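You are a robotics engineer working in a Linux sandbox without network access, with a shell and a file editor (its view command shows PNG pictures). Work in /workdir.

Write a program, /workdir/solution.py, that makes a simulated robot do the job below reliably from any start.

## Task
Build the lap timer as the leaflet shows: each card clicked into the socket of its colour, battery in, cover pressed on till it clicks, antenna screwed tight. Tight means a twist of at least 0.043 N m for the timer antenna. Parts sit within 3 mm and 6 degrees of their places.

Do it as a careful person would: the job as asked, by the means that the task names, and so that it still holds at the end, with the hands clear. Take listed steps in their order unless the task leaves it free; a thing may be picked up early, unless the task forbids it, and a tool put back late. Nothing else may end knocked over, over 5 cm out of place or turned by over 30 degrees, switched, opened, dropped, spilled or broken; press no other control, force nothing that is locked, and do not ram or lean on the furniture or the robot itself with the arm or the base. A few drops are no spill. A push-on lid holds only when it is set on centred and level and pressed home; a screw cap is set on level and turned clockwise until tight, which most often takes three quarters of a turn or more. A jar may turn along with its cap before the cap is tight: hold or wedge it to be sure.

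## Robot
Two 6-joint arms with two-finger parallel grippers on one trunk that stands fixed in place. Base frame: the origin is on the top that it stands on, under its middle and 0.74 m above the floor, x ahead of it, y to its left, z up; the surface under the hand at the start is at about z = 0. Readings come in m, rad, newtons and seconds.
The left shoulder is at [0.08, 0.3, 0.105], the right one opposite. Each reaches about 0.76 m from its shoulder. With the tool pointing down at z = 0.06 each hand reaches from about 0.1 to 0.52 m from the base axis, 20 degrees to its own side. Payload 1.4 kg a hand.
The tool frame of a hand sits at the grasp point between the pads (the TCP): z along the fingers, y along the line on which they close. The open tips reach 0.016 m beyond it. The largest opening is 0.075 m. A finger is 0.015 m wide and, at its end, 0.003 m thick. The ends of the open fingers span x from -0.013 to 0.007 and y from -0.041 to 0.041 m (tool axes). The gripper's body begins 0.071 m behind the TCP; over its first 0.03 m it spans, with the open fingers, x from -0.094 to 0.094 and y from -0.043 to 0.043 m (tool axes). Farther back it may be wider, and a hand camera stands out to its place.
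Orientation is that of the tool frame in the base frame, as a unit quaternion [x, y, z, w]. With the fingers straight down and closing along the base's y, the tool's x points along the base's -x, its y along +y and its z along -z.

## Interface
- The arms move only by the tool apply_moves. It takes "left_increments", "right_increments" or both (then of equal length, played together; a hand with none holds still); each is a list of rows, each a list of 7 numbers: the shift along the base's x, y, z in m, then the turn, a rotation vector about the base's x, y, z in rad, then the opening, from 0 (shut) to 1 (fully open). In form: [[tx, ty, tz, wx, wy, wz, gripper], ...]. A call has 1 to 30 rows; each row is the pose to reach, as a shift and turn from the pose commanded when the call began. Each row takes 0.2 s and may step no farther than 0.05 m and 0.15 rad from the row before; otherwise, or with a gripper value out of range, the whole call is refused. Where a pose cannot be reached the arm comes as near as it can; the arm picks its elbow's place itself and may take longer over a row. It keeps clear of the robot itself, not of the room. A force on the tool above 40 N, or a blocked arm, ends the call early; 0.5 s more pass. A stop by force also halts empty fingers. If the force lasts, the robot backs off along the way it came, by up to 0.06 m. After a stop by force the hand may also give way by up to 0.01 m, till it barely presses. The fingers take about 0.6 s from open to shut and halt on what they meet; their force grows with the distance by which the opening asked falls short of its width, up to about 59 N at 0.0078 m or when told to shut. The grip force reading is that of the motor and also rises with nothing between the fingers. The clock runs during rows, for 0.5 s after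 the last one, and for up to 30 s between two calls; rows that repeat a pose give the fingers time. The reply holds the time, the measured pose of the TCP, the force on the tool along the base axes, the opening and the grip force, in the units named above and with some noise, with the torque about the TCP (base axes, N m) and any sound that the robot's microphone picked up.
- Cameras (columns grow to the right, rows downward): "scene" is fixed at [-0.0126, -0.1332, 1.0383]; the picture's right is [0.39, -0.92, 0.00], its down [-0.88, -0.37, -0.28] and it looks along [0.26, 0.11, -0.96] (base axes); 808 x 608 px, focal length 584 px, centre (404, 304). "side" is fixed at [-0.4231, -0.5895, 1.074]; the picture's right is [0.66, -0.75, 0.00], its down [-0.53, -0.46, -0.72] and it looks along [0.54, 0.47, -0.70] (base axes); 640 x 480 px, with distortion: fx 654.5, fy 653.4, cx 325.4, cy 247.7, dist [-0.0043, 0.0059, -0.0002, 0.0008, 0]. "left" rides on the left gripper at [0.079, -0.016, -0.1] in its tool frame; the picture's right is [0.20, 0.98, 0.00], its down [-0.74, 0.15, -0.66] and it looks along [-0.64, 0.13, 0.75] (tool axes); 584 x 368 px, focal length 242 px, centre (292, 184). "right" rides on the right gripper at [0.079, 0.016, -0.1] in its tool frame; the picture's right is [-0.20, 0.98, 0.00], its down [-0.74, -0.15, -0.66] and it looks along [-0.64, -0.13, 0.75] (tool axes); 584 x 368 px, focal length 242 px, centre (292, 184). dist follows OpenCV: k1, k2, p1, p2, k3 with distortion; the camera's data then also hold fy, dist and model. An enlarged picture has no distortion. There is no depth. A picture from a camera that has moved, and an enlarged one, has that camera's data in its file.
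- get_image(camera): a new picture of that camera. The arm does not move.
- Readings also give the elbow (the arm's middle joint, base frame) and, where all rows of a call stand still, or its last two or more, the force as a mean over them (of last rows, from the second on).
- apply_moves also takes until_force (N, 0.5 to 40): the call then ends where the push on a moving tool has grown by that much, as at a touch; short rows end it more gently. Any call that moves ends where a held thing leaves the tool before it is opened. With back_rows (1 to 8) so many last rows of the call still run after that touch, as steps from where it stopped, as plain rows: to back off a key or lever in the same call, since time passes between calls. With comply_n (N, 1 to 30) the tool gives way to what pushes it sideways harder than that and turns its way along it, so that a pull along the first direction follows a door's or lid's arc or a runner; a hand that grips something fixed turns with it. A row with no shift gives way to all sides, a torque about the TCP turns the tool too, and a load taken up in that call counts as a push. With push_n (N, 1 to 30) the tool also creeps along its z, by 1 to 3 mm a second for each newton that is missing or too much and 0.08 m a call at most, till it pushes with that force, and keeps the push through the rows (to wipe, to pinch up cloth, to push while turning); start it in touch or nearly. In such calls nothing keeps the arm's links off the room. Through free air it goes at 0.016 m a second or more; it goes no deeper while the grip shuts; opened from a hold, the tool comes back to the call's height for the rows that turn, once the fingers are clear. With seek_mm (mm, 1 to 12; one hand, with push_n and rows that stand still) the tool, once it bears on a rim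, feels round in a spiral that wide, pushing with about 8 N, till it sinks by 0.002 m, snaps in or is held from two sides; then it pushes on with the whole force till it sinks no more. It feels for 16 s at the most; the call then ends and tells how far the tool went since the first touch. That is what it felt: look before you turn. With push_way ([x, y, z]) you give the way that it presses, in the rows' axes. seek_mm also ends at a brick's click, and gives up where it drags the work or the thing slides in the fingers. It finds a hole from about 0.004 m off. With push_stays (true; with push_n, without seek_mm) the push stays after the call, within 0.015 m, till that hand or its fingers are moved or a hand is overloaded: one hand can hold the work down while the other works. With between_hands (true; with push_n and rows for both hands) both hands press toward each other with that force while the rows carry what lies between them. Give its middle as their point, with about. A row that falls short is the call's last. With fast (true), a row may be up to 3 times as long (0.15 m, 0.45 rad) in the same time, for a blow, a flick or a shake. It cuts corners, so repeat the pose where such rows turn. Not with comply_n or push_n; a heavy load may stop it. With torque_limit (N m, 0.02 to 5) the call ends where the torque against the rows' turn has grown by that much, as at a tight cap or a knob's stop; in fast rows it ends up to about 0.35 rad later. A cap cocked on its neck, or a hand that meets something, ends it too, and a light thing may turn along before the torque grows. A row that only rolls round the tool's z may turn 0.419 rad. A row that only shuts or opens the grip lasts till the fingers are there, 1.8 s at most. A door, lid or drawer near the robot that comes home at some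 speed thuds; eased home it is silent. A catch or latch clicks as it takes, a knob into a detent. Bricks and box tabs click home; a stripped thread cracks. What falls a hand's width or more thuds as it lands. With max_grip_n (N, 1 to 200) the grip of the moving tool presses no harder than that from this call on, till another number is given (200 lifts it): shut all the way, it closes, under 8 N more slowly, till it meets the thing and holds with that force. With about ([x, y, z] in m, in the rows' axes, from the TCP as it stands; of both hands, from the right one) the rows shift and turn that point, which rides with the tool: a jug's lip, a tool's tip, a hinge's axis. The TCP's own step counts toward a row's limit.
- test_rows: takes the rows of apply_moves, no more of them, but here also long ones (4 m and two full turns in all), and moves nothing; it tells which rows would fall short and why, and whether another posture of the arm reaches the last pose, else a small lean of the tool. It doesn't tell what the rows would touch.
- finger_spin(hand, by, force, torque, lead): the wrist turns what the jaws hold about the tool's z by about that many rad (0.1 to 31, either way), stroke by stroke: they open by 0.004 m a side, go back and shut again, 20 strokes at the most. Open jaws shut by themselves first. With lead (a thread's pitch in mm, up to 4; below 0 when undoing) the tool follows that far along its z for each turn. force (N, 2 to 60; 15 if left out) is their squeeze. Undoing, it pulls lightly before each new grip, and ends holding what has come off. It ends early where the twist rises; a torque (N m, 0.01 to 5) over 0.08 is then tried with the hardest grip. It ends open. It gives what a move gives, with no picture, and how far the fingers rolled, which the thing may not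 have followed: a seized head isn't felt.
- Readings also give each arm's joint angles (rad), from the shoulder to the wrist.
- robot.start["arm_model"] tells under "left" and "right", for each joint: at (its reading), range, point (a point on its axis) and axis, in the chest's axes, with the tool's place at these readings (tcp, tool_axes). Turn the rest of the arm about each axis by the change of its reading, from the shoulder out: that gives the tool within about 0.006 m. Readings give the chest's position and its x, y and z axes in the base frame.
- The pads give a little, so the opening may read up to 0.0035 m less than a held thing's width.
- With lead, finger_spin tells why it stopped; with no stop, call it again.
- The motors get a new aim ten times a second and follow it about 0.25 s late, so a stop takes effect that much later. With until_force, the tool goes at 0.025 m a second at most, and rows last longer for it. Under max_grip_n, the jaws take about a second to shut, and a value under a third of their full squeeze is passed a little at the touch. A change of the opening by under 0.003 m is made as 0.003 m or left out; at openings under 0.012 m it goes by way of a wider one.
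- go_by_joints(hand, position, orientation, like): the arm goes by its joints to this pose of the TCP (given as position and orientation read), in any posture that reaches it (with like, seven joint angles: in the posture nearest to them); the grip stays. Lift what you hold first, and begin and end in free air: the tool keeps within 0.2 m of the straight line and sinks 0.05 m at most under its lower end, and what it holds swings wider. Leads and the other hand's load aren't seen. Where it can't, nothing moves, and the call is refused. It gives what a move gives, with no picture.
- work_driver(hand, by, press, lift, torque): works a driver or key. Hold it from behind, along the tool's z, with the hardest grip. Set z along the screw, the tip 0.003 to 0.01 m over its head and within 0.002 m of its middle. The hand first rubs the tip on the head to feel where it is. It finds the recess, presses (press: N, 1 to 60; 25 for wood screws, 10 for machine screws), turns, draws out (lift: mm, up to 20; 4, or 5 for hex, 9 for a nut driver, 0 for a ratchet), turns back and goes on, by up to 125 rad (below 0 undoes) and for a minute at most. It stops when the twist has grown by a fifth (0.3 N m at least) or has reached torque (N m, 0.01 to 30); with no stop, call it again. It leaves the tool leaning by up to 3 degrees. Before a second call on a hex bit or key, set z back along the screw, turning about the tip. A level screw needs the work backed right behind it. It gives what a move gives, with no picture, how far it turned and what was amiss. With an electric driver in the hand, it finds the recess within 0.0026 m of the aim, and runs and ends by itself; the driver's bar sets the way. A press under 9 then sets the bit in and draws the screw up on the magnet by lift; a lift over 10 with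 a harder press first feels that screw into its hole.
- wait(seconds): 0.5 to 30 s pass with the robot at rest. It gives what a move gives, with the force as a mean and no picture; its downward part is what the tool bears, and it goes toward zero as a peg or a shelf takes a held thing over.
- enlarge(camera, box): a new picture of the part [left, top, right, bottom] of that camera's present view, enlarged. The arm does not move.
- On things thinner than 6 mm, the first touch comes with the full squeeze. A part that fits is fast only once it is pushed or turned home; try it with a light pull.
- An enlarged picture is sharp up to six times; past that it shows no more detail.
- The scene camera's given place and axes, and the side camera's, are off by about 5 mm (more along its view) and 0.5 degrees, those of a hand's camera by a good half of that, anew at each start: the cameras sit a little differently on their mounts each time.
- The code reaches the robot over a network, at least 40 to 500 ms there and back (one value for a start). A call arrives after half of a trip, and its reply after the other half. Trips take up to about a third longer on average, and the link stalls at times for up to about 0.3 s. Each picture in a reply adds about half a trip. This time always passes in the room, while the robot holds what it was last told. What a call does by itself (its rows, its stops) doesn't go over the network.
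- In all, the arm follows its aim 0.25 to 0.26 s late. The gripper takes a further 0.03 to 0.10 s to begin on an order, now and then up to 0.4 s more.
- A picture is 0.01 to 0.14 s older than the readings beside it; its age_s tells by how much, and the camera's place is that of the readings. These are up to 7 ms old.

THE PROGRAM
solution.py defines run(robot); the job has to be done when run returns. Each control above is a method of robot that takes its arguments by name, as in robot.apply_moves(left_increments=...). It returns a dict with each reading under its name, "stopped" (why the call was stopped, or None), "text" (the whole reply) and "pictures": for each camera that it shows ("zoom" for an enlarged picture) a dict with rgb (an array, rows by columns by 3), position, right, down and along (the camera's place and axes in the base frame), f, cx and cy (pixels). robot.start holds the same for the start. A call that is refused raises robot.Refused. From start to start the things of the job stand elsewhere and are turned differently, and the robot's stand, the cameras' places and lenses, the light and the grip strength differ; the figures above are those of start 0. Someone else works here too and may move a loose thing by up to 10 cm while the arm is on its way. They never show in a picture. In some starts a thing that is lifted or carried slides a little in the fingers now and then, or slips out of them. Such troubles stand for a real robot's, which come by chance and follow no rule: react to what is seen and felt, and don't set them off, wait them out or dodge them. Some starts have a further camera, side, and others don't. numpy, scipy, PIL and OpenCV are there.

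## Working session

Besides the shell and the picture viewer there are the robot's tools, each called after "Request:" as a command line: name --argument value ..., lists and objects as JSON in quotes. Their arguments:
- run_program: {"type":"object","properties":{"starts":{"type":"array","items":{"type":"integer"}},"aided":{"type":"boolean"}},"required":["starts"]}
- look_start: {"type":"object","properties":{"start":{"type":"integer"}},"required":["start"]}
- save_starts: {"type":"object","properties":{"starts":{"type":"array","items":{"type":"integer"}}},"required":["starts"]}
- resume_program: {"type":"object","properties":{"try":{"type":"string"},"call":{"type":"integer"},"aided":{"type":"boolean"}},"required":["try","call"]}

Start 0 reads:
clock: 0.0
left_position: [0.3958, 0.2957, 0.1152]
left_orientation: [0.001, 1.0, -0.003, -0.011]
left_force: [-0.9, -0.3, -0.1]
left_torque: [-0.01, 0.0, -0.01]
left_width: 0.075
left_grip_force: 0.2
left_joint angles: [0.009, 0.442, 0.0, 1.328, 1.393, 1.566, 0.007]
left_elbow: [0.1932, 0.299, 0.3439]
right_position: [0.397, -0.2954, 0.1206]
right_orientation: [-0.001, 1.0, 0.003, -0.015]
right_force: [0.5, 0.4, 0.1]
right_torque: [0.03, -0.04, 0.0]
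right_width: 0.075
right_grip_force: 0.0
right_joint angles: [0.009, 0.457, 0.0, 1.283, 1.429, 1.564, 0.005]
right_elbow: [0.197, -0.299, 0.3419]
chest position: [0.0002, -0.0001, 0.1052]
chest axes: [[1.0, 0.0, 0.0], [0.0, 1.0, 0.0], [0.0, 0.0, 1.0]]
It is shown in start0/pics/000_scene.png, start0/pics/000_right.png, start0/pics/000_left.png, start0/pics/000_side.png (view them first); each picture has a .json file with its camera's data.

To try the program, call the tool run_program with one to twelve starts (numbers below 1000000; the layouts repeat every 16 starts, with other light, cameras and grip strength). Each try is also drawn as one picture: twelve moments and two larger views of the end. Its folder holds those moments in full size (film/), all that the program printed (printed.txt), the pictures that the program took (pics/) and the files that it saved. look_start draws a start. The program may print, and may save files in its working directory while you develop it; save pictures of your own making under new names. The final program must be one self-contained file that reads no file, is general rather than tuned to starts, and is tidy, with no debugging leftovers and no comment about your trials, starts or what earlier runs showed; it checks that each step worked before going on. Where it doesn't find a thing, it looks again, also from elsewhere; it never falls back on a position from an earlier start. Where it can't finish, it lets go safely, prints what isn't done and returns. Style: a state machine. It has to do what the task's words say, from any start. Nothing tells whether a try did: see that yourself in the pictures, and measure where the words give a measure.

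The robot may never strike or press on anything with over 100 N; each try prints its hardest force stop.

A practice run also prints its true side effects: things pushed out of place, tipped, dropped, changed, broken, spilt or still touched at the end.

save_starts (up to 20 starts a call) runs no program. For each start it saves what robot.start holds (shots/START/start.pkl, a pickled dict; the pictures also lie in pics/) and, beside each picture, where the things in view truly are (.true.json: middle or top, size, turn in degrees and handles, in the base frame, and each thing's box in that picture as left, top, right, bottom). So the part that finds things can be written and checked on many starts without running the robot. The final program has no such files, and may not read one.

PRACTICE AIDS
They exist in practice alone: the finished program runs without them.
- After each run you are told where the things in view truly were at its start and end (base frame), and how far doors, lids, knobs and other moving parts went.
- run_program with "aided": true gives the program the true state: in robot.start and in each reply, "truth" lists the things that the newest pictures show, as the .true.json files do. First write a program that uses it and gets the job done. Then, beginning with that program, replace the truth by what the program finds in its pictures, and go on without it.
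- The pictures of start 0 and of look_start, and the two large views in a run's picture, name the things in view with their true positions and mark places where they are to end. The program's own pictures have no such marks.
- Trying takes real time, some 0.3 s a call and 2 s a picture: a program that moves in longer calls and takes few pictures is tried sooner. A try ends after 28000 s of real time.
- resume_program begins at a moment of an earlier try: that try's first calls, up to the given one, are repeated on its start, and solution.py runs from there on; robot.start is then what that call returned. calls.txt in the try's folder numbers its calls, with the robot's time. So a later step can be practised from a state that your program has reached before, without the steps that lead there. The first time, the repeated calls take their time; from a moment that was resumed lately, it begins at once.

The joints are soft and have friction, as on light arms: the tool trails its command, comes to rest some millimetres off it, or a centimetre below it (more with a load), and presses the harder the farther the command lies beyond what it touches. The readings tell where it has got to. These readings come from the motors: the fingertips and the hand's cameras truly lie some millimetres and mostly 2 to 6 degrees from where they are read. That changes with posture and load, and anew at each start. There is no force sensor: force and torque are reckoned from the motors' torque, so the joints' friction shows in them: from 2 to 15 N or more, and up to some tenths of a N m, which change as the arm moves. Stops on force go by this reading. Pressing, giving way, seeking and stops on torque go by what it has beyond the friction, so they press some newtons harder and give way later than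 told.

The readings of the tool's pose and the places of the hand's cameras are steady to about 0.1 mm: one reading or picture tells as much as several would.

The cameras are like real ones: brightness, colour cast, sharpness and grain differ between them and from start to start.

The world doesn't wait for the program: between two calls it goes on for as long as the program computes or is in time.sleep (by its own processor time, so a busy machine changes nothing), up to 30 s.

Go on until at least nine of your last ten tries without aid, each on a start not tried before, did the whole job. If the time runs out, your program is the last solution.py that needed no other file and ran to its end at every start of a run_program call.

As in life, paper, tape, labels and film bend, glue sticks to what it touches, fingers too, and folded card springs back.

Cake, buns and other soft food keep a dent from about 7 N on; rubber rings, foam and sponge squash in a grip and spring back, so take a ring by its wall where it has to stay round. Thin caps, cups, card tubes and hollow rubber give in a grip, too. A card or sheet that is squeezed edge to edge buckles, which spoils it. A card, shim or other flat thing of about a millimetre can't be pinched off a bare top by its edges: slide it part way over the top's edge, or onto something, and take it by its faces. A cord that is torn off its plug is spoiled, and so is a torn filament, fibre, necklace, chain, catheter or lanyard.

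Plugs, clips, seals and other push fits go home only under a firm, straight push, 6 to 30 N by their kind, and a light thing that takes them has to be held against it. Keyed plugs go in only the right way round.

```bash
cd /workdir; ls -laR . | head -60; nproc; free -g; python3 -V
```

```text
.:
total 16
drwxr-xr-x  4 agent agent 4096 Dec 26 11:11 .
drwxr-xr-x 22 root  root  4096 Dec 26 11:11 ..
drwxr-xr-x  2 agent agent 4096 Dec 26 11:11 pics
drwxr-xr-x  3 agent agent 4096 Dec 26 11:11 start0

./pics:
total 8
drwxr-xr-x 2 agent agent 4096 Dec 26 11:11 .
drwxr-xr-x 4 agent agent 4096 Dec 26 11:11 ..

./start0:
total 12
drwxr-xr-x 3 agent agent 4096 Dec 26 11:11 .
drwxr-xr-x 4 agent agent 4096 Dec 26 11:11 ..
drwxr-xr-x 2 agent agent 4096 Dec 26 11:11 pics

./start0/pics:
total 1764
drwxr-xr-x 2 agent agent   4096 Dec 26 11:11 .
drwxr-xr-x 3 agent agent   4096 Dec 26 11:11 ..
-rw-r--r-- 1 agent agent    199 Jan  1  1970 000_left.json
-rw-r--r-- 1 agent agent 255704 Jan  1  1970 000_left.png
-rw-r--r-- 1 agent agent    200 Jan  1  1970 000_right.json
-rw-r--r-- 1 agent agent 304063 Jan  1  1970 000_right.png
-rw-r--r-- 1 agent agent    200 Jan  1  1970 000_scene.json
-rw-r--r-- 1 agent agent 738827 Jan  1  1970 000_scene.png
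-rw-r--r-- 1 agent agent    278 Jan  1  1970 000_side.json
-rw-r--r-- 1 agent agent 472203 Jan  1  1970 000_side.png
2
               total        used        free      shared  buff/cache   available
Mem:               3           0           3           0           0           3
Swap:              0           0           0
Python 3.13.15
```

View /workdir/start0/pics/000_scene.png

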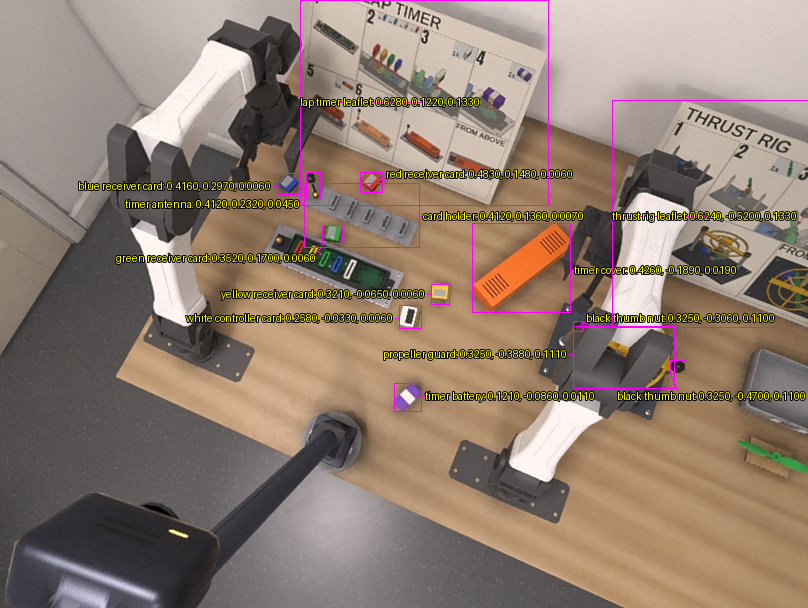

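View /workdir/start0/pics/000_right.png

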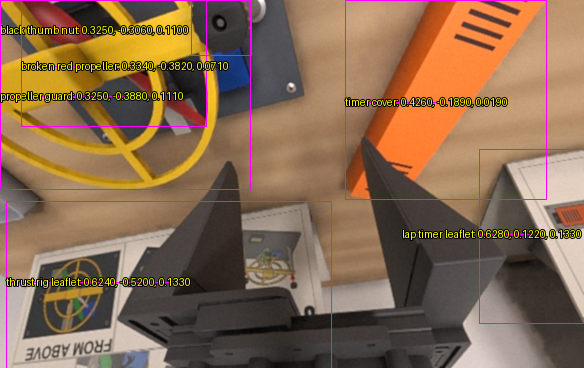

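View /workdir/start0/pics/000_left.png

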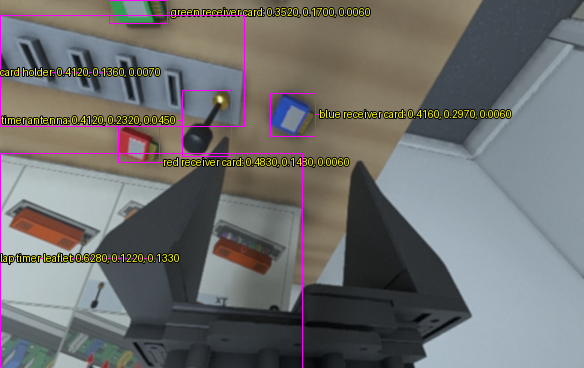

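View /workdir/start0/pics/000_side.png

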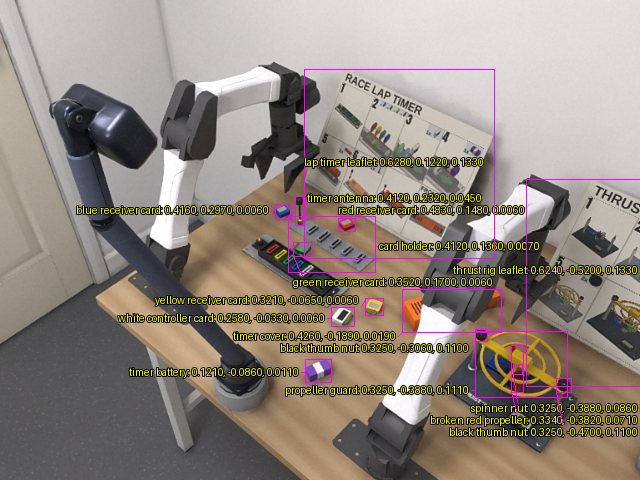

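Request:
save_starts --starts '[0,1,2,3,4,5,6,7,8,9,10,11,12,13,14,15]'

```text
shots/0: start.pkl, pics/000_scene.true.json, pics/000_right.true.json, pics/000_left.true.json, pics/000_side.true.json
shots/1: start.pkl, pics/000_scene.true.json, pics/000_right.true.json, pics/000_left.true.json, pics/000_side.true.json
shots/2: start.pkl, pics/000_scene.true.json, pics/000_right.true.json, pics/000_left.true.json, pics/000_side.true.json
shots/3: start.pkl, pics/000_scene.true.json, pics/000_right.true.json, pics/000_left.true.json, pics/000_side.true.json
shots/4: start.pkl, pics/000_scene.true.json, pics/000_right.true.json, pics/000_left.true.json, pics/000_side.true.json
shots/5: start.pkl, pics/000_scene.true.json, pics/000_right.true.json, pics/000_left.true.json, pics/000_side.true.json
shots/6: start.pkl, pics/000_scene.true.json, pics/000_right.true.json, pics/000_left.true.json, pics/000_side.true.json
shots/7: start.pkl, pics/000_scene.true.json, pics/000_right.true.json, pics/000_left.true.json, pics/000_side.true.json
shots/8: start.pkl, pics/000_scene.true.json, pics/000_right.true.json, pics/000_left.true.json, pics/000_side.true.json
shots/9: start.pkl, pics/000_scene.true.json, pics/000_right.true.json, pics/000_left.true.json, pics/000_side.true.json
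shots/10: start.pkl, pics/000_scene.true.json, pics/000_right.true.json, pics/000_left.true.json, pics/000_side.true.json
shots/11: start.pkl, pics/000_scene.true.json, pics/000_right.true.json, pics/000_left.true.json, pics/000_side.true.json
shots/12: start.pkl, pics/000_scene.true.json, pics/000_right.true.json, pics/000_left.true.json, pics/000_side.true.json
shots/13: start.pkl, pics/000_scene.true.json, pics/000_right.true.json, pics/000_left.true.json, pics/000_side.true.json
shots/14: start.pkl, pics/000_scene.true.json, pics/000_right.true.json, pics/000_left.true.json, pics/000_side.true.json
shots/15: start.pkl, pics/000_scene.true.json, pics/000_right.true.json, pics/000_left.true.json, pics/000_side.true.json
```

```bash
cd /workdir; cat start0/pics/*.json; ls -R . | head -60; pip list 2>/dev/null
```

```text
{"position": [0.3182, 0.2803, 0.2164], "right": [-0.2013, 0.9795, -0.0021], "down": [0.7514, 0.1558, 0.6411], "along": [0.6283, 0.1274, -0.7675], "f": 241.6, "cx": 292.0, "cy": 184.0, "age_s": 0.042}{"position": [0.3211, -0.2795, 0.2226], "right": [0.2011, 0.9796, 0.0011], "down": [0.7577, -0.1563, 0.6335], "along": [0.6208, -0.1266, -0.7737], "f": 241.6, "cx": 292.0, "cy": 184.0, "age_s": 0.027}{"position": [-0.0126, -0.1332, 1.0383], "right": [0.3888, -0.9213, 0.0], "down": [-0.8837, -0.3729, -0.2827], "along": [0.2605, 0.1099, -0.9592], "f": 583.9, "cx": 404.0, "cy": 304.0, "age_s": 0.106}{"position": [-0.4231, -0.5895, 1.074], "right": [0.6584, -0.7526, 0.0], "down": [-0.5256, -0.4598, -0.7158], "along": [0.5387, 0.4713, -0.6983], "f": 654.5, "cx": 325.4, "cy": 247.7, "fy": 653.4, "dist": [-0.0043, 0.0059, -0.0002, 0.0008, 0], "model": "radial", "age_s": 0.103}.:
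pics
shots
start0

./pics:

./shots:
0
1
10
11
12
13
14
15
2
3
4
5
6
7
8
9

./shots/0:
pics
start.pkl

./shots/0/pics:
000_left.json
000_left.png
000_left.true.json
000_right.json
000_right.png
000_right.true.json
000_scene.json
000_scene.png
000_scene.true.json
000_side.json
000_side.png
000_side.true.json

./shots/1:
pics
start.pkl

./shots/1/pics:
000_left.json
000_left.png
000_left.true.json
000_right.json
000_right.png
000_right.true.json
000_scene.json
000_scene.png
000_scene.true.json
000_side.json
000_side.png
000_side.true.json
```

```bash
cd /workdir; cat shots/0/pics/000_scene.true.json; echo; python3 -c "
import pickle
d=pickle.load(open('shots/0/start.pkl','rb'))
for k,v in d.items():
    if k=='pictures':
        for c,p in v.items(): print(c,{a:(b if a!='rgb' else b.shape) for a,b in p.items()})
    else: print(k,':',v)
"; python3 -c "
import numpy,scipy,cv2,PIL; print(numpy.__version__,scipy.__version__,cv2.__version__,PIL.__version__)"; python3 -c "import matplotlib; print(matplotlib.__version__)"; python3 -c "import torch"; python3 -c "import sklearn"; which gcc g++ cc
```

```text
{"time_s": 0.0, "things": [{"name": "timer battery", "centre": [0.121, -0.086, 0.011], "size": [0.046, 0.024, 0.022], "yaw": -23.0, "tilt": 0, "foot_top_z": [0.0, 0.022], "box": [394, 383, 421, 411]}, {"name": "red receiver card", "centre": [0.483, 0.148, 0.006], "size": [0.011, 0.03, 0.034], "yaw": 73.0, "tilt": 90, "foot_top_z": [0.0, 0.011], "box": [360, 172, 382, 192]}, {"name": "yellow receiver card", "centre": [0.321, -0.065, 0.006], "size": [0.011, 0.03, 0.034], "yaw": -164.0, "tilt": 90, "foot_top_z": [0.0, 0.011], "box": [431, 284, 449, 304]}, {"name": "green receiver card", "centre": [0.352, 0.17, 0.006], "size": [0.011, 0.03, 0.034], "yaw": -78.0, "tilt": 90, "foot_top_z":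 [0.0, 0.011], "box": [322, 225, 342, 243]}, {"name": "blue receiver card", "centre": [0.416, 0.297, 0.006], "size": [0.011, 0.03, 0.034], "yaw": -104.0, "tilt": 90, "foot_top_z": [0.0, 0.011], "box": [277, 173, 299, 194]}, {"name": "white controller card", "centre": [0.258, -0.033, 0.006], "size": [0.011, 0.037, 0.034], "yaw": -81.0, "tilt": 90, "foot_top_z": [0.0, 0.011], "box": [399, 305, 421, 328]}, {"name": "timer cover", "centre": [0.426, -0.189, 0.019], "size": [0.198, 0.054, 0.037], "yaw": 151.0, "tilt": 0, "foot_top_z": [0.0, 0.037], "box": [472, 223, 570, 312]}, {"name": "timer antenna", "centre": [0.412, 0.232, 0.045], "size": [0.017, 0.016, 0.082], "yaw": -90.0, "tilt": 0, "foot_top_z": [0.004, 0.086], "box": [306, 172, 320, 199]}, {"name": "black thumb nut", "centre": [0.325, -0.306, 0.11], "size": [0.021, 0.02, 0.012], "yaw": -90.0, "tilt": 0, "foot_top_z": [0.104, 0.116], "box": [573, 321, 582, 331]}, {"name": "propeller guard", "centre": [0.325, -0.388, 0.111], "size": [0.182, 0.137, 0.022], "yaw": -90.0, "tilt": 0, "foot_top_z": [0.1, 0.122], "box": [573, 326, 674, 388]}, {"name": "spinner nut", "centre": [0.325, -0.388, 0.086], "size": [0.016, 0.016, 0.021], "yaw": -90.0, "tilt": 0, "foot_top_z": [0.076, 0.097]}, {"name": "broken red propeller", "centre": [0.334, -0.382, 0.071], "size": [0.104, 0.015, 0.009], "yaw": -145.0, "tilt": 0, "foot_top_z": [0.066, 0.075]}, {"name": "black thumb nut", "centre": [0.325, -0.47, 0.11], "size": [0.021, 0.02, 0.012], "yaw": -90.0, "tilt": 0, "foot_top_z": [0.104, 0.116], "box": [670, 360, 685, 373]}, {"name": "card holder", "centre": [0.412, 0.136, 0.007], "size": [0.224, 0.052, 0.013], "yaw": -90.0, "tilt": 0, "foot_top_z": [0.0, 0.013], "box": [304, 183, 419, 247]}, {"name": "lap timer leaflet", "centre": [0.628, 0.122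, 0.133], "size": [0.42, 0.193, 0.265], "yaw": -91.0, "tilt": 0, "foot_top_z": [0.0, 0.265], "box": [300, 0, 548, 205]}, {"name": "thrust rig leaflet", "centre": [0.624, -0.52, 0.133], "size": [0.42, 0.193, 0.265], "yaw": -90.0, "tilt": 0, "foot_top_z": [0.0, 0.265], "box": [612, 100, 808, 327]}]}
stopped : None
text : clock: 0.0
left_position: [0.3958, 0.2957, 0.1152]
left_orientation: [0.001, 1.0, -0.003, -0.011]
left_force: [-0.9, -0.3, -0.1]
left_torque: [-0.01, 0.0, -0.01]
left_width: 0.075
left_grip_force: 0.2
left_joint angles: [0.009, 0.442, 0.0, 1.328, 1.393, 1.566, 0.007]
left_elbow: [0.1932, 0.299, 0.3439]
right_position: [0.397, -0.2954, 0.1206]
right_orientation: [-0.001, 1.0, 0.003, -0.015]
right_force: [0.5, 0.4, 0.1]
right_torque: [0.03, -0.04, 0.0]
right_width: 0.075
right_grip_force: 0.0
right_joint angles: [0.009, 0.457, 0.0, 1.283, 1.429, 1.564, 0.005]
right_elbow: [0.197, -0.299, 0.3419]
chest position: [0.0002, -0.0001, 0.1052]
chest axes: [[1.0, 0.0, 0.0], [0.0, 1.0, 0.0], [0.0, 0.0, 1.0]]
clock : 0.0
left_position : [0.3958, 0.2957, 0.1152]
left_orientation : [0.001, 1.0, -0.003, -0.011]
left_force : [-0.9, -0.3, -0.1]
left_torque : [-0.01, 0.0, -0.01]
left_width : 0.075
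left_grip_force : 0.2
left_joint angles : [0.009, 0.442, 0.0, 1.328, 1.393, 1.566, 0.007]
left_elbow : [0.1932, 0.299, 0.3439]
right_position : [0.397, -0.2954, 0.1206]
right_orientation : [-0.001, 1.0, 0.003, -0.015]
right_force : [0.5, 0.4, 0.1]
right_torque : [0.03, -0.04, 0.0]
right_width : 0.075
right_grip_force : 0.0
right_joint angles : [0.009, 0.457, 0.0, 1.283, 1.429, 1.564, 0.005]
right_elbow : [0.197, -0.299, 0.3419]
chest position : [0.0002, -0.0001, 0.1052]
chest axes : [[1.0, 0.0, 0.0], [0.0, 1.0, 0.0], [0.0, 0.0, 1.0]]
scene {'position': array([-0.0126, -0.1332,  1.0383]), 'right': array([ 0.3888, -0.9213,  0.    ]), 'down': array([-0.8837, -0.3729, -0.2827]), 'along': array([ 0.2605,  0.1099, -0.9592]), 'f': 583.9, 'cx': 404.0, 'cy': 304.0, 'age_s': 0.106, 'rgb': (608, 808, 3)}
right {'position': array([ 0.3211, -0.2795,  0.2226]), 'right': array([0.2011, 0.9796, 0.0011]), 'down': array([ 0.7577, -0.1563,  0.6335]), 'along': array([ 0.6208, -0.1266, -0.7737]), 'f': 241.6, 'cx': 292.0, 'cy': 184.0, 'age_s': 0.027, 'rgb': (368, 584, 3)}
left {'position': array([0.3182, 0.2803, 0.2164]), 'right': array([-0.2013,  0.9795, -0.0021]), 'down': array([0.7514, 0.1558, 0.6411]), 'along': array([ 0.6283,  0.1274, -0.7675]), 'f': 241.6, 'cx': 292.0, 'cy': 184.0, 'age_s': 0.042, 'rgb': (368, 584, 3)}
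side {'position': array([-0.4231, -0.5895,  1.074 ]), 'right': array([ 0.6584, -0.7526,  0.    ]), 'down': array([-0.5256, -0.4598, -0.7158]), 'along': array([ 0.5387,  0.4713, -0.6983]), 'f': 654.5, 'cx': 325.4, 'cy': 247.7, 'fy': 653.4, 'dist': array([-0.0043,  0.0059, -0.0002,  0.0008,  0.    ]), 'model': 'radial', 'age_s': 0.103, 'rgb': (480, 640, 3)}
arm_model : {'left': {'at': [0.0089, 0.44122, 0.0, 1.32785, 1.39312, 1.56539, 0.00785], 'range': [[-2.58309, 3.01942], [-1.53589, 2.05949], [0.0, 0.0], [0.03491, 3.05433], [-1.53589, 1.53589], [0.03491, 3.10669], [-2.05949, 2.05949]], 'point': [[0.06, 0.3, -0.0409], [0.08, 0.2998, 0.0], [0.08, 0.2998, 0.0], [0.1927, 0.2988, 0.2388], [0.4447, 0.2965, 0.2493], [0.4827, 0.2962, 0.1746], [0.4425, 0.2964, 0.1401]], 'axis': [[0.0, 0.0, -1.0], [0.009, 1.0, 0.0], [0.0, 0.0, 0.0], [0.009, 1.0, 0.0], [0.009, 1.0, 0.0], [0.9998, -0.009, -0.0205], [0.0206, 0.0052, 0.9998]], 'slides': [False, False, False, False, False, False, False], 'tcp': [0.3958, 0.2958, 0.01], 'tool_axes': [[-0.9998, 0.0011, 0.0206], [0.001, 1.0, -0.0052], [-0.0206, -0.0052, -0.9998]]}, 'right': {'at': [0.00855, 0.45815, 0.0, 1.28334, 1.4303, 1.56312, 0.00611], 'range': [[-2.58309, 3.01942], [-1.53589, 2.05949], [0.0, 0.0], [0.03491, 3.05433], [-1.53589, 1.53589], [0.03491, 3.10669], [-2.05949, 2.05949]], 'point': [[0.06, -0.3, -0.0409], [0.08, -0.2998, 0.0], [0.08, -0.2998, 0.0], [0.1968, -0.2988, 0.2368], [0.4484, -0.2966, 0.2543], [0.4856, -0.2963, 0.1792], [0.4451, -0.2964, 0.1451]], 'axis': [[0.0, 0.0, 1.0], [-0.0086, 1.0, 0.0], [0.0, 0.0, 0.0], [-0.0086, 1.0, 0.0], [-0.0086, 1.0, 0.0], [-0.9995, -0.0086, 0.0302], [-0.0302, 0.0075, -0.9995]], 'slides': [False, False, False, False, False, False, False], 'tcp': [0.3971, -0.2955, 0.0155], 'tool_axes': [[-0.9995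, -0.0026, 0.0302], [-0.0023, 1.0, 0.0075], [-0.0302, 0.0075, -0.9995]]}}
2.3.5 1.16.1 4.12.0 12.3.0Traceback (most recent call last):
  File "<string>", line 1, in <module>
    import matplotlib; print(matplotlib.__version__)
    ^^^^^^^^^^^^^^^^^
ModuleNotFoundError: No module named 'matplotlib'
Traceback (most recent call last):
  File "<string>", line 1, in <module>
    import torch
ModuleNotFoundError: No module named 'torch'
Traceback (most recent call last):
  File "<string>", line 1, in <module>
    import sklearn
ModuleNotFoundError: No module named 'sklearn'
which: no gcc in (/usr/local/sbin:/usr/local/bin:/usr/sbin:/usr/bin:/sbin:/bin)
which: no g++ in (/usr/local/sbin:/usr/local/bin:/usr/sbin:/usr/bin:/sbin:/bin)
which: no cc in (/usr/local/sbin:/usr/local/bin:/usr/sbin:/usr/bin:/sbin:/bin)
```

```bash
cd /workdir; python3 -c "
import cv2,numpy as np
for k in range(4):
    ims=[cv2.imread(f'shots/{i}/pics/000_scene.png') for i in range(4*k,4*k+4)]
    print([i.shape for i in ims])
    ims=[cv2.resize(i,(808,608)) for i in ims]
    cv2.imwrite(f'pics/m{k}.png',np.vstack([np.hstack(ims[:2]),np.hstack(ims[2:])]))
"
```

```text
[(608, 808, 3), (608, 808, 3), (608, 808, 3), (608, 808, 3)]
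[(608, 808, 3), (608, 808, 3), (608, 808, 3), (608, 808, 3)]
[(608, 808, 3), (608, 808, 3), (608, 808, 3), (608, 808, 3)]
[(608, 808, 3), (608, 808, 3), (608, 808, 3), (608, 808, 3)]
```

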